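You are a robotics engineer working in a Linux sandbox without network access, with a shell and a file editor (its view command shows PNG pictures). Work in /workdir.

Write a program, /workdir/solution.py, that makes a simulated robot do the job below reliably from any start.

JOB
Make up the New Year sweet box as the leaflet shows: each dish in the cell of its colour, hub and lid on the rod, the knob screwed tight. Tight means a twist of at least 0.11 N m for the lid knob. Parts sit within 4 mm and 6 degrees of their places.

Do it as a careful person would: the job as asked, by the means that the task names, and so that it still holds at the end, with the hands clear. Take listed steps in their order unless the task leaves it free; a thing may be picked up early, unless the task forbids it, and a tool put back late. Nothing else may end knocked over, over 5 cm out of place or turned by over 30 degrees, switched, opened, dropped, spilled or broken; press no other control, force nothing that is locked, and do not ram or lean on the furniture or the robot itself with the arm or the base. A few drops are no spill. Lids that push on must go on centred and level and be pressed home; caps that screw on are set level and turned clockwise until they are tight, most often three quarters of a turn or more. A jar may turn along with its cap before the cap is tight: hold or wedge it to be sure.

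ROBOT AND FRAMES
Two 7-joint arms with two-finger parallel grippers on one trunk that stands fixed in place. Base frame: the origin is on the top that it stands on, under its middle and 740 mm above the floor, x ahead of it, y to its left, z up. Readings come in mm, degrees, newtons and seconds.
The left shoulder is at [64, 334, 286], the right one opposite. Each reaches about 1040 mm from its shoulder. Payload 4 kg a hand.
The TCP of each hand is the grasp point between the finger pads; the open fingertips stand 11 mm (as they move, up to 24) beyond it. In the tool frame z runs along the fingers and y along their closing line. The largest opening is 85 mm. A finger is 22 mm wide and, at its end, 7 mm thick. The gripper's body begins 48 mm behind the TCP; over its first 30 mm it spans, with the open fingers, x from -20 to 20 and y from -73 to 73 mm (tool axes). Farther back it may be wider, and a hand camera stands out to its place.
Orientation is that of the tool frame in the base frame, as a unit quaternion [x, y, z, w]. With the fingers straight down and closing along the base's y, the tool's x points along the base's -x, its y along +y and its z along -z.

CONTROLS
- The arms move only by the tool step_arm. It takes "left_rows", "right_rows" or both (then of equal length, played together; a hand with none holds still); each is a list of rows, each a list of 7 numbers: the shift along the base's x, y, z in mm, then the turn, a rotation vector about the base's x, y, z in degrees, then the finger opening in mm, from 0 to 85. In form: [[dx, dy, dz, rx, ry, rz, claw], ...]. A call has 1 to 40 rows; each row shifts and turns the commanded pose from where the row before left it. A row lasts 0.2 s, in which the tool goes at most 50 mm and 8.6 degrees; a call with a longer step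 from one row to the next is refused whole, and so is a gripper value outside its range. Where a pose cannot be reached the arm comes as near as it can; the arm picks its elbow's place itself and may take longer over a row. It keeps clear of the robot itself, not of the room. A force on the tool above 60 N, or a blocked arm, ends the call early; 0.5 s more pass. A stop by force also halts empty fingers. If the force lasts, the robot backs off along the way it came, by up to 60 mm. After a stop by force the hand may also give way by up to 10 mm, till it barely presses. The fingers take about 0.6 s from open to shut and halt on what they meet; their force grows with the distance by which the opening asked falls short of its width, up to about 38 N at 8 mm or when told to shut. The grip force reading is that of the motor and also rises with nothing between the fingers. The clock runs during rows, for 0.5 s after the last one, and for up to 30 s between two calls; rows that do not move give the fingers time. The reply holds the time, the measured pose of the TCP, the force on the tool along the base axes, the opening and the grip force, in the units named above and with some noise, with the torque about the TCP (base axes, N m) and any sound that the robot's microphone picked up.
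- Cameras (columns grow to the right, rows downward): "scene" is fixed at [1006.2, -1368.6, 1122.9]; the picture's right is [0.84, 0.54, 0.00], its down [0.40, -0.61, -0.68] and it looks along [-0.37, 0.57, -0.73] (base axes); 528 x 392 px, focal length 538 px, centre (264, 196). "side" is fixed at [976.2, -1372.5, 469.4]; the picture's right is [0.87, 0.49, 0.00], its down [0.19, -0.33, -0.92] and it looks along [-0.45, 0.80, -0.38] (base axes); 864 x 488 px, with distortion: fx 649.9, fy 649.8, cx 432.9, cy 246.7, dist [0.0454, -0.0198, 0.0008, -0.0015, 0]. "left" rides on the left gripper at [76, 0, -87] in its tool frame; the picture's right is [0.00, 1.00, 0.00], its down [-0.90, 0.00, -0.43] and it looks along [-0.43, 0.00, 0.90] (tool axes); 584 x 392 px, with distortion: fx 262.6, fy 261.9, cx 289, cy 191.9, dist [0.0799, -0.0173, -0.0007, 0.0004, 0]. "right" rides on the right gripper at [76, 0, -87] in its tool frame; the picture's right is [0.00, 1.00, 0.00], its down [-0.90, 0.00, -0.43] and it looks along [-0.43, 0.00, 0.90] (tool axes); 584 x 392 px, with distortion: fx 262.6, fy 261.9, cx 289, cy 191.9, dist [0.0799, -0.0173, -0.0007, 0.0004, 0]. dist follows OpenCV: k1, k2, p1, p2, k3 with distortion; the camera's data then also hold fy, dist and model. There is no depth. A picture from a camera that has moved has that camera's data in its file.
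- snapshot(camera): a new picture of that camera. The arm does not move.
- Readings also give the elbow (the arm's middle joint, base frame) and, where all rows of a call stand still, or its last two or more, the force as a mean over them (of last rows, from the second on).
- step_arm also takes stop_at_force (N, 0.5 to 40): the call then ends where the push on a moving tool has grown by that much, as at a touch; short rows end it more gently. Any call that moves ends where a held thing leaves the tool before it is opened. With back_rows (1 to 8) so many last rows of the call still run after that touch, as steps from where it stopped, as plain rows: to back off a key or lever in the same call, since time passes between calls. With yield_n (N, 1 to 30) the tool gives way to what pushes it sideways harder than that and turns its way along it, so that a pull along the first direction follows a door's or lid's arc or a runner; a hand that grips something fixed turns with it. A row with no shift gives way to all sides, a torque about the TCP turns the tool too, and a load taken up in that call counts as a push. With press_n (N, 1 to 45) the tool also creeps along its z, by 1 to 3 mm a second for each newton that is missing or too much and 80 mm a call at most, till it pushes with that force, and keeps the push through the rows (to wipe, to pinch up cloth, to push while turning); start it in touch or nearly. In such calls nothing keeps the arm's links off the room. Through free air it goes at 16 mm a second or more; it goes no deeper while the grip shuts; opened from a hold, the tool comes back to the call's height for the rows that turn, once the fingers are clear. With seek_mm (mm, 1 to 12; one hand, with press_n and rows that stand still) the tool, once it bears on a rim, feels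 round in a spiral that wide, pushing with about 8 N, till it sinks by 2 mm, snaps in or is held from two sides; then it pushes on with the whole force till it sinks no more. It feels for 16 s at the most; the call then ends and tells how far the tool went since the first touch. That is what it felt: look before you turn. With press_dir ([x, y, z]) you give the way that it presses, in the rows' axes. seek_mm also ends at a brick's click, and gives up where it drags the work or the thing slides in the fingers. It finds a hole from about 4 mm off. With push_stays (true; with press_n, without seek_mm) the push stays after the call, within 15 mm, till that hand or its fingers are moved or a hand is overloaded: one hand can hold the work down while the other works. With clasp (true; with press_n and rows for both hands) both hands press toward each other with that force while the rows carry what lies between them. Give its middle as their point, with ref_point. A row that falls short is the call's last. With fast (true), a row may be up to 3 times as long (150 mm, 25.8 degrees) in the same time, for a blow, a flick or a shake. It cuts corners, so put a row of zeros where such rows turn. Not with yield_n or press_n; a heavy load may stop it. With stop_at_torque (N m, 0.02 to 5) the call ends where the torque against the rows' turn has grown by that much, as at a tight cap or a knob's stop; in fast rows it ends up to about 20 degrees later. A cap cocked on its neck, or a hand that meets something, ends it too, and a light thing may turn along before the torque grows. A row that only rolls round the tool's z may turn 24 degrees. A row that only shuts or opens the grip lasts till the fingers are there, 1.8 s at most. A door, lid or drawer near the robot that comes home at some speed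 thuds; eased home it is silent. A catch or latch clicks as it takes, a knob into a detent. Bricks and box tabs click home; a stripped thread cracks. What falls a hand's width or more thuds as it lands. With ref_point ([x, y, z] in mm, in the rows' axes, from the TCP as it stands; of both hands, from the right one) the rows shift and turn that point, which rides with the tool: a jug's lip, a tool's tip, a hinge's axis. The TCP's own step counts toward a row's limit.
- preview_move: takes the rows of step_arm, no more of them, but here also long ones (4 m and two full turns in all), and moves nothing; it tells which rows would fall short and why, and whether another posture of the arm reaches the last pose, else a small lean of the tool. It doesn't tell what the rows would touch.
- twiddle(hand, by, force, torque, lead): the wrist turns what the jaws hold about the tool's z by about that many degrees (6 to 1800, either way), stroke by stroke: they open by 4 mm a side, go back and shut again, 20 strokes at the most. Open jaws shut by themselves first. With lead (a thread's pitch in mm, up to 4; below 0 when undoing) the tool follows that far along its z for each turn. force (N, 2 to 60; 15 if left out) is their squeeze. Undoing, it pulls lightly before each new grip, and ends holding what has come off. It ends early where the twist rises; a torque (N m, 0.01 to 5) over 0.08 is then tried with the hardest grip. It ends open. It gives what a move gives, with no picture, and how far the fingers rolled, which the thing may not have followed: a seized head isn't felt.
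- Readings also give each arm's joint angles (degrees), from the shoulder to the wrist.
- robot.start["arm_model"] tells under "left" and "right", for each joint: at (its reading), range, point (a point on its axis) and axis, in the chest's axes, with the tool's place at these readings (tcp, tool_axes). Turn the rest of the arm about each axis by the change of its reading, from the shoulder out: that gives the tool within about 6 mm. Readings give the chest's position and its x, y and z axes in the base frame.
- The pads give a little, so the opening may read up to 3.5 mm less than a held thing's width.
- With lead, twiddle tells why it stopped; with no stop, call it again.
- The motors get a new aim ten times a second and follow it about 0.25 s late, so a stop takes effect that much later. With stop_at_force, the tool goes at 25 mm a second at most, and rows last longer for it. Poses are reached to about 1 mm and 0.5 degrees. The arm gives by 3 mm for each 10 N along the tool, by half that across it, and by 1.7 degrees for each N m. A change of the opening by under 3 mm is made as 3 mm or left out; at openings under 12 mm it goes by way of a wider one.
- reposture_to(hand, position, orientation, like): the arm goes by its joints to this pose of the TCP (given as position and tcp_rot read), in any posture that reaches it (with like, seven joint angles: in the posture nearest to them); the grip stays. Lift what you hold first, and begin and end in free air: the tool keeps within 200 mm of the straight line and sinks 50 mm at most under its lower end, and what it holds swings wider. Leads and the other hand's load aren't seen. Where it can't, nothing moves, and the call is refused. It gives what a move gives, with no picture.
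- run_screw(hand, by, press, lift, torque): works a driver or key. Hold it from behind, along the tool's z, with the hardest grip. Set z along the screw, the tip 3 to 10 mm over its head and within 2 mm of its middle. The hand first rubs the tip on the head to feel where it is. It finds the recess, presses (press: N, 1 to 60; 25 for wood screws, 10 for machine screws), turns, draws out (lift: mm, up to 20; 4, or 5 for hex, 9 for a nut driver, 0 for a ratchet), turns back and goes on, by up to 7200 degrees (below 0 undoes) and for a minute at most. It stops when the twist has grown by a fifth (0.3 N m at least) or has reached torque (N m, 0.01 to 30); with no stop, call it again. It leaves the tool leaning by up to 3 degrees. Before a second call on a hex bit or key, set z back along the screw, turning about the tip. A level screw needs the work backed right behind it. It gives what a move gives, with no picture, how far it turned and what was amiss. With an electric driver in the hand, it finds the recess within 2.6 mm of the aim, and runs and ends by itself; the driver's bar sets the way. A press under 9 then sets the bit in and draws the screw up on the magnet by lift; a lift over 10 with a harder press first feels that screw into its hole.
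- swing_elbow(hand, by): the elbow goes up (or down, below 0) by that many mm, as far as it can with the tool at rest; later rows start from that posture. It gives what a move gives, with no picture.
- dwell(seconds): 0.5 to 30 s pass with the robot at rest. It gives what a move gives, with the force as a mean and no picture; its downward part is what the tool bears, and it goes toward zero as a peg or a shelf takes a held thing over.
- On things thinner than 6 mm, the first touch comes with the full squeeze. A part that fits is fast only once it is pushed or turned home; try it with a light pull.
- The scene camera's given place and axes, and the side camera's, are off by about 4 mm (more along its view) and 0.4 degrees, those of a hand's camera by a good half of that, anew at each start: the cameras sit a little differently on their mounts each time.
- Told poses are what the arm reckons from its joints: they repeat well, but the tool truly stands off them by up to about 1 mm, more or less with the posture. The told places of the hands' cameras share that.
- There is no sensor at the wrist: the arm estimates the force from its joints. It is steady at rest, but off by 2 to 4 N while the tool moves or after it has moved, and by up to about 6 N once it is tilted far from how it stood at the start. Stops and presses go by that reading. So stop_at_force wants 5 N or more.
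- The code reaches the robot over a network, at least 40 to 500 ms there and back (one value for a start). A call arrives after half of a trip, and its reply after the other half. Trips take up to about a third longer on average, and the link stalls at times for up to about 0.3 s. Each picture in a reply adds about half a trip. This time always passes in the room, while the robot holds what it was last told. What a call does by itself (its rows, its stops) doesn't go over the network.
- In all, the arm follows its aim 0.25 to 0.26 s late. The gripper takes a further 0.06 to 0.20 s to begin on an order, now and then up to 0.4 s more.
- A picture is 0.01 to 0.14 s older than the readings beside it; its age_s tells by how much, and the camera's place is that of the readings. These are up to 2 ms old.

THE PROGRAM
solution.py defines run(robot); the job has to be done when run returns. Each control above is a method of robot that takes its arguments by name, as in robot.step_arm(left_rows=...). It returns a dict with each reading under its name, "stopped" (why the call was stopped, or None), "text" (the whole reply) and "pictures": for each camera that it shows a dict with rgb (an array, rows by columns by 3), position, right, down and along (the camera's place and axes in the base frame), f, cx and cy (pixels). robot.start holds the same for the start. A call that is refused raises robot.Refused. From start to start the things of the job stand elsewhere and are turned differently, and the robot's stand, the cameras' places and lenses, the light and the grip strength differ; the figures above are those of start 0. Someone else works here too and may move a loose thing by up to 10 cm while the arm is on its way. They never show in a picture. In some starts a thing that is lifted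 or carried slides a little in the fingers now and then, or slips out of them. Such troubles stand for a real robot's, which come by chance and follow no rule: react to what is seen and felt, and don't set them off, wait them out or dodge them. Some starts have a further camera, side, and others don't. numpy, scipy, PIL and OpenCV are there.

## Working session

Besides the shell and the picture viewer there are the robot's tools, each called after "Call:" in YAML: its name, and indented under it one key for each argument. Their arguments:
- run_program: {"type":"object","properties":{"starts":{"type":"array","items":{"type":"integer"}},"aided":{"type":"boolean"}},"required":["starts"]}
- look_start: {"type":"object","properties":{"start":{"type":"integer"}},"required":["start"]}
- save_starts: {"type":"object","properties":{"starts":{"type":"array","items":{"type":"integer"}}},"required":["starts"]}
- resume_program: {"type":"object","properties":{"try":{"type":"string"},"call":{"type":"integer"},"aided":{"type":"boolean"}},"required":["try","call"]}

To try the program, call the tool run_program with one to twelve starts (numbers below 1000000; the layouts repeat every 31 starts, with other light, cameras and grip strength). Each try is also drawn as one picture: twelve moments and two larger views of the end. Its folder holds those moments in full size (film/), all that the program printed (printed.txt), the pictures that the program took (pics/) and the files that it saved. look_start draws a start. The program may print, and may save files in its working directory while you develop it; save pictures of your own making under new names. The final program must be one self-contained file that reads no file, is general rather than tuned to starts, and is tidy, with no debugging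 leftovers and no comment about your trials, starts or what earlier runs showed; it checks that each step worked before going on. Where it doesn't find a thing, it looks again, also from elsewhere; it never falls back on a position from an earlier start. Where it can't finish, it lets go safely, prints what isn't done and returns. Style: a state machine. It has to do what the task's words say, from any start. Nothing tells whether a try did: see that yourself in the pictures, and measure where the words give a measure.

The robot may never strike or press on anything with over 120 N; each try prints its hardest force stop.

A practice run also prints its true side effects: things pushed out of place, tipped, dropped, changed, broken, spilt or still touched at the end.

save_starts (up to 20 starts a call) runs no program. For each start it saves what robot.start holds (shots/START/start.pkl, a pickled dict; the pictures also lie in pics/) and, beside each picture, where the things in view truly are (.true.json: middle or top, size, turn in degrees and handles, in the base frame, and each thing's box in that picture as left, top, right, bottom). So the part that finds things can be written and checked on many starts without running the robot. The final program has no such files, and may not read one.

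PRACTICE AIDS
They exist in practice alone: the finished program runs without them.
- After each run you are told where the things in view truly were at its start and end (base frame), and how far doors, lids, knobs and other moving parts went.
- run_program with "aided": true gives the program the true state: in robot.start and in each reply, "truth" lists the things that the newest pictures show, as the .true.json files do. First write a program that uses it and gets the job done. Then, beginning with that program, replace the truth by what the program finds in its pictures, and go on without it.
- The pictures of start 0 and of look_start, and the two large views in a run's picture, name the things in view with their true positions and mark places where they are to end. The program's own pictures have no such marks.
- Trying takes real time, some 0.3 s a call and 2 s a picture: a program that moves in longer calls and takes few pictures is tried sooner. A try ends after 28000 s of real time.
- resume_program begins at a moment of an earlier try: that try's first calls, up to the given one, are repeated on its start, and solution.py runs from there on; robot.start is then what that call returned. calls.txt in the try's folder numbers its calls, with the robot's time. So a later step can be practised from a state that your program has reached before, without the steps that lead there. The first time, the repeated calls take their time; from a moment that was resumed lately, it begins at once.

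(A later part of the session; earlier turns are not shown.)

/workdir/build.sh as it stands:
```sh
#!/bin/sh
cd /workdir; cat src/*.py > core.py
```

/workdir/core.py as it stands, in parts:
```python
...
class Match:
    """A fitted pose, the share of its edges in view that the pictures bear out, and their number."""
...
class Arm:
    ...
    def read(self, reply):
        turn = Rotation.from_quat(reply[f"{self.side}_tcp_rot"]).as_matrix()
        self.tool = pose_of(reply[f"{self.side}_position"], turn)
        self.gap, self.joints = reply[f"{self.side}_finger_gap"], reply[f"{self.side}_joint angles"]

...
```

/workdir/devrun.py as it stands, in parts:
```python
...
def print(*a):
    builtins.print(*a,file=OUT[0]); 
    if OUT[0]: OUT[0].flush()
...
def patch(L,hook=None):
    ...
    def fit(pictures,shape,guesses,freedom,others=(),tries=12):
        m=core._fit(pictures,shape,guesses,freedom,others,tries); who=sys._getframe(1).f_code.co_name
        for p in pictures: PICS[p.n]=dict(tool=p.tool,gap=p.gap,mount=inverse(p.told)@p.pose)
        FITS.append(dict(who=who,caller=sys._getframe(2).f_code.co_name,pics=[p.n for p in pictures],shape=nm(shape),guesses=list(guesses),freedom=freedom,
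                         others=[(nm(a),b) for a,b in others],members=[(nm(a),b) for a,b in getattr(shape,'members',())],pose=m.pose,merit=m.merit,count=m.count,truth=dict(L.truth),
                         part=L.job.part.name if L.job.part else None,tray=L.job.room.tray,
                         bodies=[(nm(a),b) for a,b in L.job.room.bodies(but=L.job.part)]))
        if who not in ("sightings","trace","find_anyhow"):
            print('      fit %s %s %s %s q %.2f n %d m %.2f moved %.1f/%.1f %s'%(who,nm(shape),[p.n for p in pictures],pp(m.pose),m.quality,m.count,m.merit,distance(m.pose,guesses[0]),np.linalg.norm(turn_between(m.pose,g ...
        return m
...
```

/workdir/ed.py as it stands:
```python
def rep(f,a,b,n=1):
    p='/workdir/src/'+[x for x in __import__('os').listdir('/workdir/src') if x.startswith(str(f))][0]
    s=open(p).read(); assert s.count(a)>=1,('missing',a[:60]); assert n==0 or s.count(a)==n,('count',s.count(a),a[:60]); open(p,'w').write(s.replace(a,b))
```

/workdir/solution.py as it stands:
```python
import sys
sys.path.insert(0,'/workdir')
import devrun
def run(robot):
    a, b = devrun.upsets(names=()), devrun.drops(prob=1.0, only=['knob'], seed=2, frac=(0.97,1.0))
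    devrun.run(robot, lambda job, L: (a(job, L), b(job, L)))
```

Call:
run_program:
  starts: [24,19]
  aided: true

```text
start 24: the program ran to its end; ended at 1060 s after 460 calls; force stops 0; side effects: none; picture: runs/026_start24/film.png
truly, at the start (base frame, mm): red date dish middle [446.0, -497.0, 32.0], turned 43.0 degrees; melon seed dish middle [160.0, -420.0, 31.0], turned -158.0 degrees; green raisin dish middle [472.0, -318.0, 32.0], turned 76.0 degrees; kumquat dish middle [375.0, -650.0, 32.0], turned -125.0 degrees; peanut dish middle [295.0, -335.0, 32.0], turned -149.0 degrees; lotus seed dish middle [580.0, -369.0, 29.0], turned -118.0 degrees; dried plum dish middle [306.0, -498.0, 32.0], turned 38.0 degrees; haw candy dish middle [411.0, -201.0, 29.0], turned -112.0 degrees; centre hub middle [378.0, -427.0, 33.0], turned -45.0 degrees; sweet box lid middle [828.0, -728.0, 28.0], turned -111.0 degrees; lid knob middle [499.0, -824.0, 11.0], turned -7.0 degrees; end board middle [366.0, 83.0, 30.0], turned -45.0 degrees; back board middle [392.0, 109.0, 30.0], turned -45.0 degrees; end board middle [341.0, 58.0, 30.0], turned -45.0 degrees; labelled board middle [315.0, 33.0, 30.0], turned -45.0 degrees; sweet box leaflet middle [705.0, -129.0, 145.0], turned -41.0 degrees
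truly, at the end (base frame, mm): red date dish middle [532.0, -650.0, 38.0], turned -135.0 degrees; melon seed dish middle [578.0, -669.0, 38.0], turned -90.0 degrees; green raisin dish middle [624.0, -649.0, 38.0], turned -45.0 degrees; kumquat dish middle [645.0, -602.0, 38.0], turned 0.0 degrees; peanut dish middle [624.0, -556.0, 38.0], turned 45.0 degrees; lotus seed dish middle [578.0, -537.0, 38.0], turned 90.0 degrees; dried plum dish middle [531.0, -556.0, 38.0], turned 135.0 degrees; haw candy dish middle [512.0, -603.0, 38.0], turned -180.0 degrees; centre hub middle [577.0, -603.0, 39.0], turned -64.0 degrees; sweet box lid middle [578.0, -602.0, 62.0], turned -57.0 degrees; lid knob middle [578.0, -603.0, 93.0], turned -88.0 degrees; round sweet box middle [578.0, -603.0, 50.0], turned -45.0 degrees; sweet box board middle [552.0, -600.0, 4.0], turned -45.0 degrees; end board middle [366.0, 83.0, 30.0], turned -45.0 degrees; end board middle [341.0, 58.0, 30.0], turned -45.0 degrees; back board middle [392.0, 109.0, 30.0], turned -45.0 degrees
place, green raisin dish: it slipped out of the fingers
   TRACE green raisin dish true [624.0, -647.0, 53.0] tilt 49 (63 from tray) -> err [-0.  1. -0.] tilt 49
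place, melon seed dish: it slipped out of the fingers
   TRACE melon seed dish true [134.0, -367.0, 24.0] tilt 0 (502 from tray) -> err [ 0. -0.  0.] tilt 0
place, red date dish: it slipped out of the fingers
   TRACE red date dish true [421.0, -519.0, 32.0] tilt 0 (176 from tray) -> err [ 0.  1. -1.] tilt 1
INJECT drop knob at 0.98: (577.1 -603.9 104.1) yaw 20.6 tilt 0.3, 1 from tray
place, knob: it slipped out of the fingers
   TRACE knob true [577.0, -604.0, 96.0] tilt 0 (1 from tray) -> err [ 0.  1. -1.] tilt 0
INJECT jam
INJECT jam
the knob has not run down the thread
the box is made up and its knob is tight
END calls 460 pics 100 sim 1060 real 1520 setbacks 7 tight True

start 19: the program ran to its end; ended at 900 s after 388 calls; force stops 0; side effects: none; picture: runs/026_start19/film.png
truly, at the start (base frame, mm): red date dish middle [336.0, -133.0, 32.0], turned 178.0 degrees; melon seed dish middle [439.0, -402.0, 29.0], turned -153.0 degrees; green raisin dish middle [98.0, -160.0, 24.0], turned -24.0 degrees; kumquat dish middle [436.0, -133.0, 32.0], turned -172.0 degrees; peanut dish middle [336.0, -329.0, 32.0], turned 174.0 degrees; lotus seed dish middle [236.0, -133.0, 32.0], turned 170.0 degrees; dried plum dish middle [436.0, -231.0, 32.0], turned 173.0 degrees; haw candy dish middle [190.0, -373.0, 32.0], turned -17.0 degrees; centre hub middle [520.0, -22.0, 29.0], turned 15.0 degrees; sweet box lid middle [277.0, 315.0, 28.0], turned -72.0 degrees; lid knob middle [457.0, 338.0, 19.0], turned -129.0 degrees; round sweet box middle [320.0, 36.0, 50.0], turned 90.0 degrees; sweet box board middle [335.0, 16.0, 4.0], turned 90.0 degrees; bag tray middle [195.0, -575.0, 22.0], turned 90.0 degrees
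truly, at the end (base frame, mm): red date dish middle [386.0, 36.0, 38.0], turned 0.0 degrees; melon seed dish middle [366.0, 82.0, 38.0], turned 45.0 degrees; green raisin dish middle [320.0, 101.0, 38.0], turned 89.0 degrees; kumquat dish middle [273.0, 82.0, 38.0], turned 135.0 degrees; peanut dish middle [254.0, 36.0, 38.0], turned -180.0 degrees; lotus seed dish middle [273.0, -10.0, 38.0], turned -135.0 degrees; dried plum dish middle [319.0, -30.0, 38.0], turned -90.0 degrees; haw candy dish middle [366.0, -11.0, 38.0], turned -45.0 degrees; centre hub middle [319.0, 35.0, 39.0], turned 33.0 degrees; sweet box lid middle [319.0, 36.0, 62.0], turned -91.0 degrees; lid knob middle [320.0, 36.0, 93.0], turned 111.0 degrees; round sweet box middle [320.0, 36.0, 50.0], turned 90.0 degrees; sweet box board middle [335.0, 16.0, 4.0], turned 90.0 degrees; sesame paste jar middle [285.0, 570.0, 33.0], turned 94.0 degrees; chilli paste jar middle [295.0, 670.0, 37.0], turned 86.0 degrees; spice box middle [405.0, 567.0, 35.0], turned 87.0 degrees
INJECT drop knob at 0.97: (319.4 35.2 103.6) yaw -0.1 tilt 0.1, 0 from tray
place, knob: it slipped out of the fingers
   TRACE knob true [320.0, 36.0, 96.0] tilt 0 (1 from tray) -> err [-1. -1. -1.] tilt 0
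INJECT jam
INJECT jam
the knob has not run down the thread
the box is made up and its knob is tight
END calls 388 pics 83 sim 899 real 1138 setbacks 4 tight True
```

```bash
cd /workdir; sed -n '/== unscrew/,/== locate/p' runs/026_start24/verbose.txt | grep -v " fit " | cut -c1-260; awk 'length>130{print FILENAME": "FNR": "length}' src/*.py; python -m pyflakes core.py 2>&1 | head; python - <<'E'
import ast,collections,re
s=open('/workdir/core.py').read(); t=ast.parse(s)
words=collections.Counter(re.findall(r'\w+',s))
for n in ast.walk(t):
    if isinstance(n,(ast.FunctionDef,ast.ClassDef)) and words[n.name]<2 and not words[n.name.upper()]: print('unused def',n.name)
    if isinstance(n,ast.Name) and isinstance(n.ctx,ast.Store) and words[n.id]<2: print('unused name',n.id)
    if isinstance(n,ast.alias) and words[n.asname or n.name]<2: print('unused import',n.name)
    if isinstance(n,ast.FunctionDef):
        loads={x.id for x in ast.walk(n) if isinstance(x,ast.Name) and isinstance(x.ctx,ast.Load)}
        st={x.id for x in ast.walk(n) if isinstance(x,ast.Name) and isinstance(x.ctx,ast.Store)}|{a.arg for a in n.args.args}
        if st-loads-{'_','self'}: print('unused in',n.name,st-loads-{'_','self'})
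attrs=collections.Counter(x.attr for x in ast.walk(t) if isinstance(x,ast.Attribute) and isinstance(x.ctx,ast.Load))
print({x.attr for x in ast.walk(t) if isinstance(x,ast.Attribute) and isinstance(x.ctx,ast.Store) and not attrs[x.attr]})
E
grep -n "truth\|open(\|pickle\|start [0-9]" core.py; grep -n "^# ---" -B3 core.py | head -40
```

```text
== unscrew knob (call 400, 837s, real 1144)
   #401 842s step[19] r [576.8, -602.9, 147.7] gap 84.7 F [0.4, 0.2, -1.2] q [-24, 45, 9, 69, -7, 66, 5] 
   #403 844s step[4] r [577.5, -602.6, 135.2] gap 51.9 F [0.1, -0.6, -1.0] q [-24, 46, 9, 70, -7, 65, 5] 
   #404 846s step[6] r [576.9, -602.2, 112.9] gap 51.9 F [0.6, 0.8, 0.0] q [-24, 47, 8, 72, -7, 62, 5] 
   #405 847s step[2] r [577.1, -602.3, 113.2] gap 51.9 F [0.6, 0.7, 0.0] q [-24, 47, 8, 72, -7, 62, 5] 
   #406 857s twid[0] r [578.3, -603.2, 118.5] gap 29.9 F [0.9, 1.0, -0.8] q [-46, 53, -38, 70, 32, 68, 170] ['fingers rolled: -190.0', 'strokes: 2', 'stopped: it has come off its thread and is still held']
   #407 859s step[5] r [578.2, -603.2, 118.4] gap 29.9 F [0.9, 1.0, -0.8] q [-46, 53, -38, 70, 32, 68, 170] 
   #408 860s step[4] r [577.9, -603.1, 129.1] gap 29.9 F [0.9, -0.1, -1.2] q [-46, 52, -38, 69, 31, 69, 170] 
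   #409 862s step[4] r [578.5, -602.7, 149.0] gap 29.9 F [-0.3, -0.2, -1.0] q [-46, 51, -39, 68, 31, 71, 170] 
   #410 866s step[20] r [578.6, -603.0, 148.7] gap 29.9 F [1.9, 1.0, -0.8] q [-34, 46, -13, 68, 10, 68, 76] 
== stage knob (call 410, 866s, real 1196)
   #412 870s step[14] r [528.7, -454.3, 111.8] gap 29.9 F [1.1, -1.0, -0.3] q [-28, 38, -20, 94, 16, 51, 83] 
   #414 872s step[3] r [529.7, -453.2, 101.7] gap 29.9 F [1.1, -0.9, -0.4] q [-27, 39, -20, 95, 16, 49, 82] 
   #415 875s step[11] r [529.8, -453.5, 48.0] gap 29.9 F [0.9, 0.1, -0.2] q [-26, 44, -18, 97, 19, 42, 81] 
   #416 877s step[5] r [530.5, -453.7, 37.2] gap 29.9 F [1.0, 0.7, 0.5] q [-26, 45, -17, 97, 19, 41, 80] 
   #417 878s step[5] r [530.4, -453.7, 37.1] gap 43.2 F [0.9, 0.6, 0.7] q [-26, 45, -17, 97, 19, 41, 80] 
   #418 880s step[6] r [530.0, -453.2, 67.4] gap 43.2 F [0.2, -0.5, -1.2] q [-27, 42, -19, 96, 18, 45, 81] 
   #419 882s step[7] r [530.0, -453.6, 102.4] gap 85.3 F [-0.3, 0.7, -1.6] q [-28, 39, -20, 94, 17, 50, 82] 
== locate knob (call 419, 882s, real 1215)
python3.13: No module named pyflakes
unused name quality
set()
18-UP = np.array([0.0, 0.0, 1.0])
19-
20-
21:# ---------------------------------------------------------------------------------------- geometry
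--
95-    return nudged(pose, np.r_[0, 0, 0, turn], pose[:3, 3])
96-
97-
98:# ------------------------------------------------------------------------------------------ shapes
--
323-CELL_PAINT = np.vstack([arc_edges(radius, 0.3, 7, 26, -CELL_RADIUS) for radius in (50, 56, 90, 94)])
324-
325-
326:# ------------------------------------------------------------------------------------------ vision
--
630-            break
631-    return poses
632-
633:# --------------------------------------------------------------------------------------------- arm
--
853-        self.glide(self.stance(spot, roll), 38)
854-
855-
856:# ---------------------------------------------------------------------------------------- planning
--
1109-    return [thing for cost, thing in sorted(options, key=lambda option: option[0]) if cost < np.inf]
1110-
1111-
1112:# --------------------------------------------------------------------------------------------- job
```

```bash
cd /workdir; python - <<'E'
from ed import rep
rep(3,'''    """A fitted pose, the share of its edges in view that the pictures bear out, and their number."""
    pose: np.ndarray
    quality: float
''','''    """A fitted pose, the number of its edges in view, and how well the pictures bear them out, from 0 to 1."""
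    pose: np.ndarray
''')
rep(3,"Match(start, 0.0, 0, 0.0)","Match(start, 0, 0.0)")
rep(3,"Match(pose, support / len(offsets), len(offsets), merit)","Match(pose, len(offsets), merit)")
rep(3,"            break\n    return poses\n","            break\n    return poses\n\n")
rep(6,'''        """The knob looks round however it lies, so its axis is taken from several slanting views."""''',
'''        """The knob's outline is round however it lies, so its axis is taken from all its edges in several slanting views."""''')
E
sed -i "s/ q %.2f n %d m/ n %d m/; s/m.quality,m.count/m.count/" devrun.py; ./build.sh; awk 'length>130{print FILENAME": "FNR": "length}' core.py; cp core.py solution.py; python -c "import solution"; cp core.py cand_027.py
```

```text
(no output)
```

Call:
run_program:
  starts: [56,59,61,62,36,50,70,91,85,114,110,131]

```text
start 56: the program ran to its end; ended at 690 s after 332 calls; force stops 0; side effects: none; picture: runs/027_start56/film.png
truly, at the start (base frame, mm): red date dish middle [446.0, -497.0, 32.0], turned 43.0 degrees; melon seed dish middle [252.0, -438.0, 32.0], turned 38.0 degrees; green raisin dish middle [495.0, -296.0, 30.0], turned 70.0 degrees; kumquat dish middle [360.0, -672.0, 29.0], turned 74.0 degrees; peanut dish middle [308.0, -358.0, 32.0], turned 39.0 degrees; lotus seed dish middle [517.0, -426.0, 32.0], turned 35.0 degrees; dried plum dish middle [301.0, -542.0, 32.0], turned -33.0 degrees; haw candy dish middle [366.0, -251.0, 32.0], turned 101.0 degrees; centre hub middle [378.0, -427.0, 33.0], turned -45.0 degrees; sweet box lid middle [776.0, -776.0, 28.0], turned -45.0 degrees; lid knob middle [520.0, -775.0, 19.0], turned 47.0 degrees; sweet box leaflet middle [701.0, -121.0, 145.0],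 turned -44.0 degrees; back board middle [392.0, 109.0, 30.0], turned -45.0 degrees; end board middle [366.0, 83.0, 30.0], turned -45.0 degrees; end board middle [341.0, 58.0, 30.0], turned -45.0 degrees; labelled board middle [315.0, 33.0, 30.0], turned -45.0 degrees
truly, at the end (base frame, mm): red date dish middle [530.0, -652.0, 38.0], turned -134.0 degrees; melon seed dish middle [578.0, -673.0, 38.0], turned -89.0 degrees; green raisin dish middle [623.0, -651.0, 38.0], turned -45.0 degrees; kumquat dish middle [645.0, -604.0, 39.0], turned 0.0 degrees; peanut dish middle [623.0, -559.0, 38.0], turned 45.0 degrees; lotus seed dish middle [577.0, -539.0, 38.0], turned 90.0 degrees; dried plum dish middle [530.0, -557.0, 38.0], turned 135.0 degrees; haw candy dish middle [510.0, -604.0, 38.0], turned -180.0 degrees; centre hub middle [577.0, -605.0, 39.0], turned -168.0 degrees; sweet box lid middle [576.0, -605.0, 63.0], turned -3.0 degrees; lid knob middle [577.0, -605.0, 94.0], turned 10.0 degrees; round sweet box middle [577.0, -605.0, 50.0], turned -45.0 degrees; sweet box board middle [552.0, -602.0, 4.0], turned -45.0 degrees; end board middle [366.0, 83.0, 30.0], turned -45.0 degrees; back board middle [392.0, 109.0, 30.0], turned -45.0 degrees; end board middle [341.0, 58.0, 30.0], turned -45.0 degrees
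place, hub: it slipped out of the fingers
place, hub: it slipped out of the fingers
hub is in place
kumquat dish is in place
green raisin dish is in place
melon seed dish is in place
red date dish is in place
haw candy dish is in place
dried plum dish is in place
lotus seed dish is in place
peanut dish is in place
lid is in place
knob is in place
the box is made up and its knob is tight

start 59: the program ran to its end; ended at 605 s after 290 calls; force stops 0; side effects: none; picture: runs/027_start59/film.png
truly, at the start (base frame, mm): red date dish middle [316.0, -466.0, 32.0], turned -44.0 degrees; melon seed dish middle [179.0, -421.0, 32.0], turned 58.0 degrees; green raisin dish middle [428.0, -390.0, 32.0], turned -40.0 degrees; kumquat dish middle [345.0, -622.0, 32.0], turned 91.0 degrees; peanut dish middle [252.0, -347.0, 32.0], turned -110.0 degrees; lotus seed dish middle [558.0, -322.0, 27.0], turned -171.0 degrees; dried plum dish middle [244.0, -551.0, 29.0], turned 137.0 degrees; haw candy dish middle [387.0, -249.0, 32.0], turned -41.0 degrees; centre hub middle [398.0, -708.0, 30.0], turned -43.0 degrees; sweet box lid middle [792.0, -754.0, 28.0], turned 37.0 degrees; lid knob middle [497.0, -730.0, 19.0], turned 33.0 degrees; sweet box leaflet middle [695.0, -100.0, 145.0], turned -47.0 degrees; labelled board middle [315.0, 33.0, 30.0], turned -45.0 degrees; end board middle [341.0, 58.0, 30.0], turned -45.0 degrees; end board middle [366.0, 83.0, 30.0], turned -45.0 degrees; back board middle [392.0, 109.0, 30.0], turned -45.0 degrees
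truly, at the end (base frame, mm): red date dish middle [532.0, -652.0, 38.0], turned -135.0 degrees; melon seed dish middle [578.0, -671.0, 38.0], turned -90.0 degrees; green raisin dish middle [624.0, -652.0, 38.0], turned -45.0 degrees; kumquat dish middle [645.0, -604.0, 38.0], turned 0.0 degrees; peanut dish middle [624.0, -558.0, 38.0], turned 46.0 degrees; lotus seed dish middle [578.0, -540.0, 38.0], turned 90.0 degrees; dried plum dish middle [531.0, -559.0, 38.0], turned 135.0 degrees; haw candy dish middle [512.0, -606.0, 38.0], turned -180.0 degrees; centre hub middle [578.0, -605.0, 39.0], turned -15.0 degrees; sweet box lid middle [577.0, -605.0, 62.0], turned 2.0 degrees; lid knob middle [578.0, -605.0, 93.0], turned 36.0 degrees; round sweet box middle [578.0, -605.0, 50.0], turned -45.0 degrees; sweet box board middle [552.0, -602.0, 4.0], turned -45.0 degrees; end board middle [341.0, 58.0, 30.0], turned -45.0 degrees; labelled board middle [315.0, 33.0, 30.0], turned -45.0 degrees; end board middle [366.0, 83.0, 30.0], turned -45.0 degrees
hub is in place
kumquat dish is in place
green raisin dish is in place
melon seed dish is in place
red date dish is in place
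haw candy dish is in place
dried plum dish is in place
lotus seed dish is in place
peanut dish is in place
lid is in place
knob is in place
the box is made up and its knob is tight

start 61: the program ran to its end; ended at 621 s after 311 calls; force stops 0; side effects: none; picture: runs/027_start61/film.png
truly, at the start (base frame, mm): red date dish middle [446.0, -497.0, 32.0], turned 43.0 degrees; melon seed dish middle [177.0, -486.0, 28.0], turned 111.0 degrees; green raisin dish middle [498.0, -292.0, 29.0], turned 42.0 degrees; kumquat dish middle [347.0, -605.0, 32.0], turned 145.0 degrees; peanut dish middle [261.0, -379.0, 32.0], turned -119.0 degrees; lotus seed dish middle [572.0, -369.0, 29.0], turned -144.0 degrees; dried plum dish middle [306.0, -498.0, 32.0], turned 38.0 degrees; haw candy dish middle [421.0, -208.0, 28.0], turned -143.0 degrees; centre hub middle [378.0, -427.0, 33.0], turned -45.0 degrees; sweet box lid middle [812.0, -758.0, 28.0], turned 0.0 degrees; lid knob middle [543.0, -793.0, 19.0], turned 54.0 degrees; labelled board middle [315.0, 33.0, 30.0], turned -45.0 degrees; end board middle [341.0, 58.0, 30.0], turned -45.0 degrees; end board middle [366.0, 83.0, 30.0], turned -45.0 degrees; back board middle [392.0, 109.0, 30.0], turned -45.0 degrees; board rack middle [354.0, 71.0, 10.0], turned -45.0 degrees
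truly, at the end (base frame, mm): red date dish middle [531.0, -652.0, 38.0], turned -135.0 degrees; melon seed dish middle [578.0, -673.0, 38.0], turned -90.0 degrees; green raisin dish middle [624.0, -653.0, 38.0], turned -45.0 degrees; kumquat dish middle [643.0, -606.0, 38.0], turned 0.0 degrees; peanut dish middle [626.0, -559.0, 38.0], turned 45.0 degrees; lotus seed dish middle [577.0, -541.0, 38.0], turned 90.0 degrees; dried plum dish middle [531.0, -559.0, 38.0], turned 135.0 degrees; haw candy dish middle [511.0, -605.0, 38.0], turned 180.0 degrees; centre hub middle [577.0, -606.0, 39.0], turned -65.0 degrees; sweet box lid middle [577.0, -606.0, 62.0], turned 33.0 degrees; lid knob middle [577.0, -605.0, 93.0], turned 73.0 degrees; round sweet box middle [577.0, -605.0, 50.0], turned -45.0 degrees; sweet box board middle [552.0, -602.0, 4.0], turned -45.0 degrees; labelled board middle [315.0, 33.0, 30.0], turned -45.0 degrees; end board middle [341.0, 58.0, 30.0], turned -45.0 degrees; end board middle [366.0, 83.0, 30.0], turned -45.0 degrees
hub is in place
kumquat dish is in place
green raisin dish is in place
melon seed dish is in place
pick, red date dish: it has moved
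red date dish is in place
haw candy dish is in place
dried plum dish is in place
lotus seed dish is in place
peanut dish is in place
lid is in place
knob is in place
the box is made up and its knob is tight

start 62: the program ran to its end; ended at 594 s after 296 calls; force stops 0; side effects: none; picture: runs/027_start62/film.png
truly, at the start (base frame, mm): red date dish middle [446.0, -497.0, 32.0], turned 43.0 degrees; melon seed dish middle [199.0, -469.0, 32.0], turned 22.0 degrees; green raisin dish middle [448.0, -357.0, 32.0], turned 48.0 degrees; kumquat dish middle [414.0, -686.0, 32.0], turned -85.0 degrees; peanut dish middle [296.0, -343.0, 32.0], turned 55.0 degrees; lotus seed dish middle [530.0, -311.0, 28.0], turned 43.0 degrees; dried plum dish middle [368.0, -557.0, 32.0], turned 155.0 degrees; haw candy dish middle [414.0, -213.0, 29.0], turned 47.0 degrees; centre hub middle [332.0, -454.0, 33.0], turned -168.0 degrees; sweet box lid middle [772.0, -758.0, 28.0], turned -147.0 degrees; lid knob middle [542.0, -818.0, 19.0], turned 137.0 degrees; sweet box leaflet middle [671.0, -140.0, 145.0], turned -32.0 degrees; end board middle [366.0, 83.0, 30.0], turned -45.0 degrees; end board middle [341.0, 58.0, 30.0], turned -45.0 degrees; back board middle [392.0, 109.0, 30.0], turned -45.0 degrees; labelled board middle [315.0, 33.0, 30.0], turned -45.0 degrees
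truly, at the end (base frame, mm): red date dish middle [530.0, -654.0, 38.0], turned -134.0 degrees; melon seed dish middle [578.0, -672.0, 38.0], turned -90.0 degrees; green raisin dish middle [624.0, -653.0, 38.0], turned -45.0 degrees; kumquat dish middle [644.0, -605.0, 38.0], turned 0.0 degrees; peanut dish middle [624.0, -559.0, 38.0], turned 45.0 degrees; lotus seed dish middle [577.0, -540.0, 38.0], turned 90.0 degrees; dried plum dish middle [531.0, -560.0, 38.0], turned 135.0 degrees; haw candy dish middle [511.0, -605.0, 38.0], turned -180.0 degrees; centre hub middle [578.0, -606.0, 39.0], turned 177.0 degrees; sweet box lid middle [577.0, -605.0, 62.0], turned -174.0 degrees; lid knob middle [577.0, -606.0, 93.0], turned 136.0 degrees; round sweet box middle [577.0, -606.0, 50.0], turned -45.0 degrees; sweet box board middle [552.0, -602.0, 4.0], turned -45.0 degrees; end board middle [341.0, 58.0, 30.0], turned -45.0 degrees; end board middle [366.0, 83.0, 30.0], turned -45.0 degrees; labelled board middle [315.0, 33.0, 30.0], turned -45.0 degrees
hub is in place
kumquat dish is in place
green raisin dish is in place
melon seed dish is in place
red date dish is in place
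haw candy dish is in place
dried plum dish is in place
lotus seed dish is in place
peanut dish is in place
lid is in place
knob is in place
the box is made up and its knob is tight

start 36: the program ran to its end; ended at 803 s after 353 calls; force stops 0; side effects: none; picture: runs/027_start36/film.png
truly, at the start (base frame, mm): red date dish middle [454.0, -82.0, 31.0], turned 60.0 degrees; melon seed dish middle [458.0, -382.0, 30.0], turned 2.0 degrees; green raisin dish middle [201.0, -220.0, 32.0], turned 95.0 degrees; kumquat dish middle [386.0, -183.0, 32.0], turned -172.0 degrees; peanut dish middle [286.0, -379.0, 32.0], turned 174.0 degrees; lotus seed dish middle [95.0, -195.0, 28.0], turned 178.0 degrees; dried plum dish middle [386.0, -281.0, 32.0], turned 173.0 degrees; haw candy dish middle [183.0, -388.0, 32.0], turned -111.0 degrees; centre hub middle [285.0, -281.0, 33.0], turned 90.0 degrees; sweet box lid middle [250.0, 248.0, 28.0], turned 90.0 degrees; lid knob middle [422.0, 254.0, 19.0], turned -167.0 degrees; round sweet box middle [270.0, -14.0, 50.0], turned 90.0 degrees; sweet box board middle [285.0, -34.0, 4.0], turned 90.0 degrees; bag tray middle [145.0, -625.0, 22.0], turned 90.0 degrees
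truly, at the end (base frame, mm): red date dish middle [336.0, -14.0, 38.0], turned 0.0 degrees; melon seed dish middle [316.0, 32.0, 38.0], turned 45.0 degrees; green raisin dish middle [270.0, 52.0, 38.0], turned 89.0 degrees; kumquat dish middle [224.0, 33.0, 38.0], turned 135.0 degrees; peanut dish middle [205.0, -14.0, 38.0], turned -180.0 degrees; lotus seed dish middle [224.0, -60.0, 38.0], turned -135.0 degrees; dried plum dish middle [270.0, -79.0, 38.0], turned -90.0 degrees; haw candy dish middle [317.0, -60.0, 38.0], turned -45.0 degrees; centre hub middle [271.0, -14.0, 39.0], turned 135.0 degrees; sweet box lid middle [271.0, -13.0, 62.0], turned 68.0 degrees; lid knob middle [270.0, -14.0, 93.0], turned 171.0 degrees; round sweet box middle [270.0, -14.0, 50.0], turned 90.0 degrees; sweet box board middle [285.0, -34.0, 4.0], turned 90.0 degrees; sesame paste jar middle [235.0, 520.0, 33.0], turned 94.0 degrees; spice box middle [355.0, 517.0, 35.0], turned 87.0 degrees; chilli paste jar middle [245.0, 620.0, 37.0], turned 86.0 degrees
hub is in place
kumquat dish is in place
green raisin dish is in place
place, melon seed dish: it slipped out of the fingers
melon seed dish is in place
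red date dish is in place
haw candy dish is in place
dried plum dish is in place
lotus seed dish is in place
peanut dish is in place
place, lid: it slipped out of the fingers
lid is in place
knob is in place
the box is made up and its knob is tight

start 50: the program ran to its end; ended at 746 s after 350 calls; force stops 0; side effects: none; picture: runs/027_start50/film.png
truly, at the start (base frame, mm): red date dish middle [336.0, -133.0, 32.0], turned 178.0 degrees; melon seed dish middle [439.0, -402.0, 29.0], turned -153.0 degrees; green raisin dish middle [98.0, -160.0, 24.0], turned -24.0 degrees; kumquat dish middle [436.0, -133.0, 32.0], turned -172.0 degrees; peanut dish middle [336.0, -329.0, 32.0], turned 174.0 degrees; lotus seed dish middle [236.0, -133.0, 32.0], turned 170.0 degrees; dried plum dish middle [436.0, -231.0, 32.0], turned 173.0 degrees; haw candy dish middle [190.0, -373.0, 32.0], turned -17.0 degrees; centre hub middle [520.0, -22.0, 29.0], turned 15.0 degrees; sweet box lid middle [277.0, 315.0, 28.0], turned -72.0 degrees; lid knob middle [457.0, 338.0, 19.0], turned -129.0 degrees; round sweet box middle [320.0, 36.0, 50.0], turned 90.0 degrees; sweet box board middle [335.0, 16.0, 4.0], turned 90.0 degrees
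truly, at the end (base frame, mm): red date dish middle [386.0, 36.0, 38.0], turned 0.0 degrees; melon seed dish middle [366.0, 82.0, 38.0], turned 45.0 degrees; green raisin dish middle [320.0, 102.0, 38.0], turned 90.0 degrees; kumquat dish middle [273.0, 83.0, 38.0], turned 135.0 degrees; peanut dish middle [254.0, 36.0, 38.0], turned -180.0 degrees; lotus seed dish middle [273.0, -11.0, 38.0], turned -135.0 degrees; dried plum dish middle [320.0, -30.0, 38.0], turned -90.0 degrees; haw candy dish middle [366.0, -10.0, 38.0], turned -45.0 degrees; centre hub middle [320.0, 36.0, 39.0], turned 29.0 degrees; sweet box lid middle [320.0, 37.0, 62.0], turned -92.0 degrees; lid knob middle [320.0, 36.0, 93.0], turned -142.0 degrees; round sweet box middle [320.0, 36.0, 50.0], turned 90.0 degrees; sweet box board middle [335.0, 16.0, 4.0], turned 90.0 degrees; sesame paste jar middle [285.0, 570.0, 33.0], turned 94.0 degrees; chilli paste jar middle [295.0, 670.0, 37.0], turned 86.0 degrees; spice box middle [405.0, 567.0, 35.0], turned 87.0 degrees
hub is in place
kumquat dish is in place
green raisin dish is in place
melon seed dish is in place
red date dish is in place
place, haw candy dish: it slipped out of the fingers
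haw candy dish is in place
dried plum dish is in place
lotus seed dish is in place
peanut dish is in place
lid is in place
knob is in place
the box is made up and its knob is tight

start 70: the program ran to its end; ended at 758 s after 322 calls; force stops 0; side effects: none; picture: runs/027_start70/film.png
truly, at the start (base frame, mm): red date dish middle [446.0, -497.0, 32.0], turned 43.0 degrees; melon seed dish middle [163.0, -409.0, 30.0], turned 171.0 degrees; green raisin dish middle [448.0, -357.0, 32.0], turned 48.0 degrees; kumquat dish middle [376.0, -568.0, 32.0], turned 53.0 degrees; peanut dish middle [307.0, -342.0, 32.0], turned -128.0 degrees; lotus seed dish middle [517.0, -426.0, 32.0], turned 35.0 degrees; dried plum dish middle [306.0, -498.0, 32.0], turned 38.0 degrees; haw candy dish middle [380.0, -256.0, 32.0], turned 164.0 degrees; centre hub middle [366.0, -412.0, 33.0], turned 144.0 degrees; sweet box lid middle [795.0, -774.0, 28.0], turned 87.0 degrees; lid knob middle [379.0, -692.0, 13.0], turned -4.0 degrees; labelled board middle [315.0, 33.0, 30.0], turned -45.0 degrees; end board middle [341.0, 58.0, 30.0], turned -45.0 degrees; end board middle [366.0, 83.0, 30.0], turned -45.0 degrees; back board middle [392.0, 109.0, 30.0], turned -45.0 degrees; board rack middle [354.0, 71.0, 10.0], turned -45.0 degrees
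truly, at the end (base frame, mm): red date dish middle [534.0, -653.0, 38.0], turned -133.0 degrees; melon seed dish middle [581.0, -671.0, 38.0], turned -89.0 degrees; green raisin dish middle [628.0, -651.0, 38.0], turned -44.0 degrees; kumquat dish middle [647.0, -604.0, 38.0], turned 1.0 degrees; peanut dish middle [626.0, -557.0, 38.0], turned 46.0 degrees; lotus seed dish middle [578.0, -539.0, 38.0], turned 91.0 degrees; dried plum dish middle [533.0, -559.0, 38.0], turned 136.0 degrees; haw candy dish middle [513.0, -606.0, 38.0], turned -179.0 degrees; centre hub middle [580.0, -605.0, 39.0], turned 125.0 degrees; sweet box lid middle [581.0, -605.0, 62.0], turned 124.0 degrees; lid knob middle [580.0, -605.0, 93.0], turned 141.0 degrees; round sweet box middle [580.0, -605.0, 50.0], turned -44.0 degrees; sweet box board middle [552.0, -605.0, 4.0], turned -45.0 degrees; labelled board middle [315.0, 33.0, 30.0], turned -45.0 degrees; end board middle [341.0, 58.0, 30.0], turned -45.0 degrees; end board middle [366.0, 83.0, 30.0], turned -45.0 degrees
hub is in place
kumquat dish is in place
green raisin dish is in place
check, melon seed dish: it does not seem to sit in its place
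melon seed dish is in place
red date dish is in place
haw candy dish is in place
dried plum dish is in place
lotus seed dish is in place
peanut dish is in place
lid is in place
knob is in place
the box is made up and its knob is tight

start 91: the program ran to its end; ended at 667 s after 318 calls; force stops 0; side effects: none; picture: runs/027_start91/film.png
truly, at the start (base frame, mm): red date dish middle [446.0, -497.0, 32.0], turned 43.0 degrees; melon seed dish middle [169.0, -473.0, 29.0], turned 52.0 degrees; green raisin dish middle [448.0, -357.0, 32.0], turned 48.0 degrees; kumquat dish middle [321.0, -636.0, 28.0], turned 90.0 degrees; peanut dish middle [311.0, -349.0, 32.0], turned -142.0 degrees; lotus seed dish middle [517.0, -426.0, 32.0], turned 35.0 degrees; dried plum dish middle [291.0, -522.0, 32.0], turned -43.0 degrees; haw candy dish middle [384.0, -247.0, 32.0], turned 66.0 degrees; centre hub middle [378.0, -427.0, 33.0], turned -45.0 degrees; sweet box lid middle [813.0, -750.0, 28.0], turned 14.0 degrees; lid knob middle [422.0, -719.0, 13.0], turned 125.0 degrees; sweet box leaflet middle [686.0, -157.0, 145.0], turned -45.0 degrees; end board middle [366.0, 83.0, 30.0], turned -45.0 degrees; end board middle [341.0, 58.0, 30.0], turned -45.0 degrees; back board middle [392.0, 109.0, 30.0], turned -45.0 degrees; labelled board middle [315.0, 33.0, 30.0], turned -45.0 degrees
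truly, at the end (base frame, mm): red date dish middle [530.0, -652.0, 38.0], turned -135.0 degrees; melon seed dish middle [577.0, -671.0, 38.0], turned -90.0 degrees; green raisin dish middle [623.0, -651.0, 38.0], turned -45.0 degrees; kumquat dish middle [645.0, -605.0, 38.0], turned 0.0 degrees; peanut dish middle [624.0, -559.0, 38.0], turned 45.0 degrees; lotus seed dish middle [577.0, -539.0, 38.0], turned 90.0 degrees; dried plum dish middle [530.0, -559.0, 38.0], turned 135.0 degrees; haw candy dish middle [511.0, -606.0, 38.0], turned 180.0 degrees; centre hub middle [577.0, -606.0, 39.0], turned -66.0 degrees; sweet box lid middle [577.0, -606.0, 62.0], turned 54.0 degrees; lid knob middle [577.0, -605.0, 93.0], turned 180.0 degrees; round sweet box middle [577.0, -605.0, 50.0], turned -45.0 degrees; sweet box board middle [552.0, -602.0, 4.0], turned -45.0 degrees; end board middle [341.0, 58.0, 30.0], turned -45.0 degrees; end board middle [366.0, 83.0, 30.0], turned -45.0 degrees; labelled board middle [315.0, 33.0, 30.0], turned -45.0 degrees
hub is in place
kumquat dish is in place
green raisin dish is in place
melon seed dish is in place
red date dish is in place
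haw candy dish is in place
dried plum dish is in place
lotus seed dish is in place
peanut dish is in place
lid is in place
knob is in place
the box is made up and its knob is tight

start 85: the program ran to its end; ended at 767 s after 337 calls; force stops 0; side effects: none; picture: runs/027_start85/film.png
truly, at the start (base frame, mm): red date dish middle [434.0, -739.0, 28.0], turned 111.0 degrees; melon seed dish middle [170.0, -390.0, 29.0], turned -154.0 degrees; green raisin dish middle [566.0, -216.0, 24.0], turned -140.0 degrees; kumquat dish middle [356.0, -631.0, 32.0], turned -33.0 degrees; peanut dish middle [299.0, -479.0, 32.0], turned 52.0 degrees; lotus seed dish middle [571.0, -375.0, 30.0], turned 22.0 degrees; dried plum dish middle [432.0, -496.0, 32.0], turned 40.0 degrees; haw candy dish middle [355.0, -304.0, 32.0], turned 126.0 degrees; centre hub middle [381.0, -408.0, 33.0], turned 149.0 degrees; sweet box lid middle [819.0, -752.0, 28.0], turned -140.0 degrees; lid knob middle [503.0, -812.0, 11.0], turned 27.0 degrees; sweet box leaflet middle [684.0, -145.0, 145.0], turned -47.0 degrees; back board middle [392.0, 109.0, 30.0], turned -45.0 degrees; end board middle [366.0, 83.0, 30.0], turned -45.0 degrees; end board middle [341.0, 58.0, 30.0], turned -45.0 degrees; labelled board middle [315.0, 33.0, 30.0], turned -45.0 degrees
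truly, at the end (base frame, mm): red date dish middle [530.0, -652.0, 38.0], turned -135.0 degrees; melon seed dish middle [577.0, -670.0, 38.0], turned -90.0 degrees; green raisin dish middle [624.0, -652.0, 38.0], turned -45.0 degrees; kumquat dish middle [643.0, -605.0, 38.0], turned 0.0 degrees; peanut dish middle [624.0, -559.0, 38.0], turned 45.0 degrees; lotus seed dish middle [577.0, -539.0, 38.0], turned 90.0 degrees; dried plum dish middle [531.0, -559.0, 38.0], turned 135.0 degrees; haw candy dish middle [511.0, -605.0, 38.0], turned -180.0 degrees; centre hub middle [577.0, -605.0, 39.0], turned 134.0 degrees; sweet box lid middle [578.0, -605.0, 62.0], turned -177.0 degrees; lid knob middle [577.0, -605.0, 93.0], turned 43.0 degrees; round sweet box middle [577.0, -605.0, 50.0], turned -45.0 degrees; sweet box board middle [552.0, -602.0, 4.0], turned -45.0 degrees; end board middle [366.0, 83.0, 30.0], turned -45.0 degrees; back board middle [392.0, 109.0, 30.0], turned -45.0 degrees; end board middle [341.0, 58.0, 30.0], turned -45.0 degrees
hub is in place
kumquat dish is in place
green raisin dish is in place
melon seed dish is in place
red date dish is in place
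haw candy dish is in place
dried plum dish is in place
lotus seed dish is in place
peanut dish is in place
lid is in place
knob is in place
the box is made up and its knob is tight

start 114: the program ran to its end; ended at 616 s after 320 calls; force stops 0; side effects: none; picture: runs/027_start114/film.png
truly, at the start (base frame, mm): red date dish middle [509.0, -828.0, 27.0], turned -13.0 degrees; melon seed dish middle [172.0, -393.0, 29.0], turned -58.0 degrees; green raisin dish middle [611.0, -358.0, 24.0], turned -84.0 degrees; kumquat dish middle [396.0, -673.0, 32.0], turned 109.0 degrees; peanut dish middle [271.0, -339.0, 32.0], turned -126.0 degrees; lotus seed dish middle [487.0, -391.0, 32.0], turned 129.0 degrees; dried plum dish middle [304.0, -527.0, 32.0], turned 58.0 degrees; haw candy dish middle [369.0, -271.0, 32.0], turned 74.0 degrees; centre hub middle [340.0, -408.0, 33.0], turned 30.0 degrees; sweet box lid middle [819.0, -731.0, 28.0], turned -112.0 degrees; lid knob middle [488.0, -716.0, 19.0], turned 65.0 degrees; sweet box leaflet middle [660.0, -132.0, 145.0], turned -47.0 degrees; end board middle [366.0, 83.0, 30.0], turned -45.0 degrees; end board middle [341.0, 58.0, 30.0], turned -45.0 degrees; back board middle [392.0, 109.0, 30.0], turned -45.0 degrees; labelled board middle [315.0, 33.0, 30.0], turned -45.0 degrees
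truly, at the end (base frame, mm): red date dish middle [531.0, -653.0, 38.0], turned -135.0 degrees; melon seed dish middle [578.0, -673.0, 38.0], turned -90.0 degrees; green raisin dish middle [624.0, -653.0, 38.0], turned -45.0 degrees; kumquat dish middle [643.0, -606.0, 38.0], turned 0.0 degrees; peanut dish middle [625.0, -559.0, 38.0], turned 46.0 degrees; lotus seed dish middle [577.0, -540.0, 38.0], turned 90.0 degrees; dried plum dish middle [531.0, -560.0, 38.0], turned 135.0 degrees; haw candy dish middle [511.0, -607.0, 38.0], turned -180.0 degrees; centre hub middle [577.0, -607.0, 39.0], turned 12.0 degrees; sweet box lid middle [577.0, -606.0, 62.0], turned -82.0 degrees; lid knob middle [577.0, -606.0, 93.0], turned 82.0 degrees; round sweet box middle [577.0, -606.0, 50.0], turned -45.0 degrees; sweet box board middle [552.0, -602.0, 4.0], turned -45.0 degrees; end board middle [341.0, 58.0, 30.0], turned -45.0 degrees; end board middle [366.0, 83.0, 30.0], turned -45.0 degrees; labelled board middle [315.0, 33.0, 30.0], turned -45.0 degrees
hub is in place
kumquat dish is in place
green raisin dish is in place
melon seed dish is in place
red date dish is in place
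haw candy dish is in place
dried plum dish is in place
lotus seed dish is in place
peanut dish is in place
lid is in place
knob is in place
the box is made up and its knob is tight

start 110: the program ran to its end; ended at 714 s after 313 calls; force stops 0; side effects: none; picture: runs/027_start110/film.png
truly, at the start (base frame, mm): red date dish middle [446.0, -497.0, 32.0], turned 43.0 degrees; melon seed dish middle [173.0, -456.0, 32.0], turned 12.0 degrees; green raisin dish middle [448.0, -357.0, 32.0], turned 48.0 degrees; kumquat dish middle [343.0, -642.0, 30.0], turned -135.0 degrees; peanut dish middle [329.0, -343.0, 32.0], turned 119.0 degrees; lotus seed dish middle [523.0, -302.0, 28.0], turned -139.0 degrees; dried plum dish middle [306.0, -498.0, 32.0], turned 38.0 degrees; haw candy dish middle [379.0, -236.0, 32.0], turned 14.0 degrees; centre hub middle [378.0, -427.0, 33.0], turned -45.0 degrees; sweet box lid middle [826.0, -738.0, 28.0], turned 74.0 degrees; lid knob middle [474.0, -741.0, 19.0], turned -77.0 degrees; labelled board middle [315.0, 33.0, 30.0], turned -45.0 degrees; end board middle [341.0, 58.0, 30.0], turned -45.0 degrees; end board middle [366.0, 83.0, 30.0], turned -45.0 degrees; back board middle [392.0, 109.0, 30.0], turned -45.0 degrees; board rack middle [354.0, 71.0, 10.0], turned -45.0 degrees
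truly, at the end (base frame, mm): red date dish middle [530.0, -652.0, 38.0], turned -135.0 degrees; melon seed dish middle [577.0, -672.0, 38.0], turned -90.0 degrees; green raisin dish middle [624.0, -652.0, 38.0], turned -45.0 degrees; kumquat dish middle [643.0, -605.0, 38.0], turned 0.0 degrees; peanut dish middle [625.0, -558.0, 38.0], turned 45.0 degrees; lotus seed dish middle [577.0, -539.0, 38.0], turned 90.0 degrees; dried plum dish middle [531.0, -558.0, 38.0], turned 135.0 degrees; haw candy dish middle [511.0, -605.0, 38.0], turned 180.0 degrees; centre hub middle [577.0, -606.0, 39.0], turned -60.0 degrees; sweet box lid middle [578.0, -605.0, 62.0], turned 96.0 degrees; lid knob middle [577.0, -605.0, 93.0], turned -60.0 degrees; round sweet box middle [577.0, -605.0, 50.0], turned -45.0 degrees; sweet box board middle [552.0, -602.0, 4.0], turned -45.0 degrees; labelled board middle [315.0, 33.0, 30.0], turned -45.0 degrees; end board middle [341.0, 58.0, 30.0], turned -45.0 degrees; end board middle [366.0, 83.0, 30.0], turned -45.0 degrees
hub is in place
kumquat dish is in place
pick, green raisin dish: the fingers shut to 0 mm, not 15
green raisin dish is in place
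melon seed dish is in place
red date dish is in place
haw candy dish is in place
dried plum dish is in place
lotus seed dish is in place
peanut dish is in place
lid is in place
knob is in place
the box is made up and its knob is tight

start 131: the program ran to its end; ended at 648 s after 314 calls; force stops 0; side effects: none; picture: runs/027_start131/film.png
truly, at the start (base frame, mm): red date dish middle [446.0, -497.0, 32.0], turned 43.0 degrees; melon seed dish middle [167.0, -398.0, 29.0], turned -83.0 degrees; green raisin dish middle [448.0, -357.0, 32.0], turned 48.0 degrees; kumquat dish middle [443.0, -697.0, 32.0], turned 50.0 degrees; peanut dish middle [308.0, -358.0, 32.0], turned 39.0 degrees; lotus seed dish middle [558.0, -335.0, 28.0], turned -157.0 degrees; dried plum dish middle [321.0, -625.0, 29.0], turned 38.0 degrees; haw candy dish middle [422.0, -244.0, 32.0], turned -139.0 degrees; centre hub middle [378.0, -427.0, 33.0], turned -45.0 degrees; sweet box lid middle [791.0, -752.0, 28.0], turned 46.0 degrees; lid knob middle [492.0, -767.0, 19.0], turned 109.0 degrees; sweet box leaflet middle [680.0, -155.0, 145.0], turned -49.0 degrees; sweet box board middle [552.0, -602.0, 4.0], turned -45.0 degrees; round sweet box middle [577.0, -605.0, 50.0], turned -45.0 degrees; back board middle [392.0, 109.0, 30.0], turned -45.0 degrees; end board middle [366.0, 83.0, 30.0], turned -45.0 degrees
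truly, at the end (base frame, mm): red date dish middle [531.0, -651.0, 38.0], turned -135.0 degrees; melon seed dish middle [577.0, -670.0, 38.0], turned -91.0 degrees; green raisin dish middle [624.0, -653.0, 38.0], turned -45.0 degrees; kumquat dish middle [644.0, -605.0, 38.0], turned 0.0 degrees; peanut dish middle [625.0, -558.0, 38.0], turned 44.0 degrees; lotus seed dish middle [578.0, -537.0, 38.0], turned 89.0 degrees; dried plum dish middle [530.0, -557.0, 38.0], turned 135.0 degrees; haw candy dish middle [511.0, -603.0, 38.0], turned 180.0 degrees; centre hub middle [577.0, -605.0, 39.0], turned -71.0 degrees; sweet box lid middle [577.0, -605.0, 62.0], turned 78.0 degrees; lid knob middle [578.0, -605.0, 93.0], turned 123.0 degrees; round sweet box middle [578.0, -605.0, 50.0], turned -45.0 degrees; sweet box board middle [550.0, -604.0, 4.0], turned -45.0 degrees; end board middle [366.0, 83.0, 30.0], turned -45.0 degrees; end board middle [341.0, 58.0, 30.0], turned -45.0 degrees; back board middle [392.0, 109.0, 30.0], turned -45.0 degrees
hub is in place
kumquat dish is in place
green raisin dish is in place
melon seed dish is in place
red date dish is in place
haw candy dish is in place
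dried plum dish is in place
lotus seed dish is in place
check, peanut dish: it does not seem to sit in its place
peanut dish is in place
lid is in place
knob is in place
the box is made up and its knob is tight
```

View /workdir/runs/027_start56/film.png

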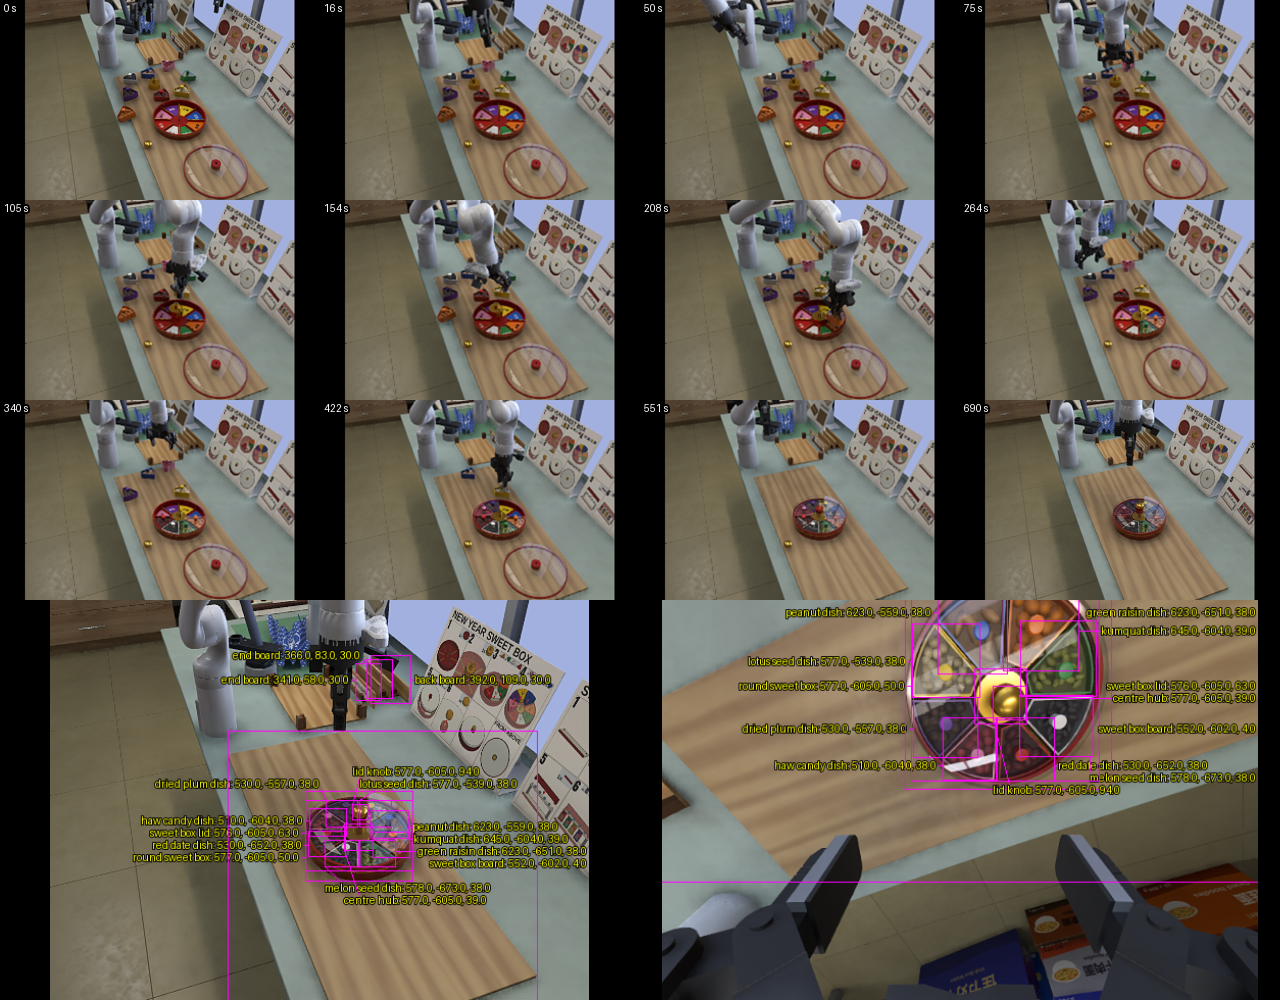

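```bash
cd /workdir; ls runs/027_start56 runs/027_start56/film; ls runs/027_start56/pics | wc -l; tail -12 runs/027_start56/calls.txt | cut -c1-220; for s in 59 70 131 36; do grep -h twiddle runs/027_start$s/calls.txt | cut -c1-200; done
```

```text
runs/027_start56:
calls.txt
film
film.png
pics
printed.txt
solution.py

runs/027_start56/film:
00_0s.png
01_16s.png
02_50s.png
03_75s.png
04_105s.png
05_154s.png
06_208s.png
07_264s.png
08_340s.png
09_422s.png
10_551s.png
11_690s.png
166
321 593.7 s step_arm
322 594.6 s step_arm
323 643.8 s twiddle
324 667.4 s twiddle
325 679.1 s twiddle
326 680.9 s step_arm
327 682.9 s step_arm
328 682.9 s snapshot
329 683.1 s preview_move
330 686.6 s step_arm
331 686.7 s snapshot
332 689.6 s step_arm
284 544.6 s twiddle
285 584.4 s twiddle
286 596.0 s twiddle
316 695.0 s twiddle
317 736.2 s twiddle
318 747.9 s twiddle
308 588.4 s twiddle
309 628.0 s twiddle
310 639.3 s twiddle
347 742.6 s twiddle
348 782.3 s twiddle
349 793.8 s twiddle
```

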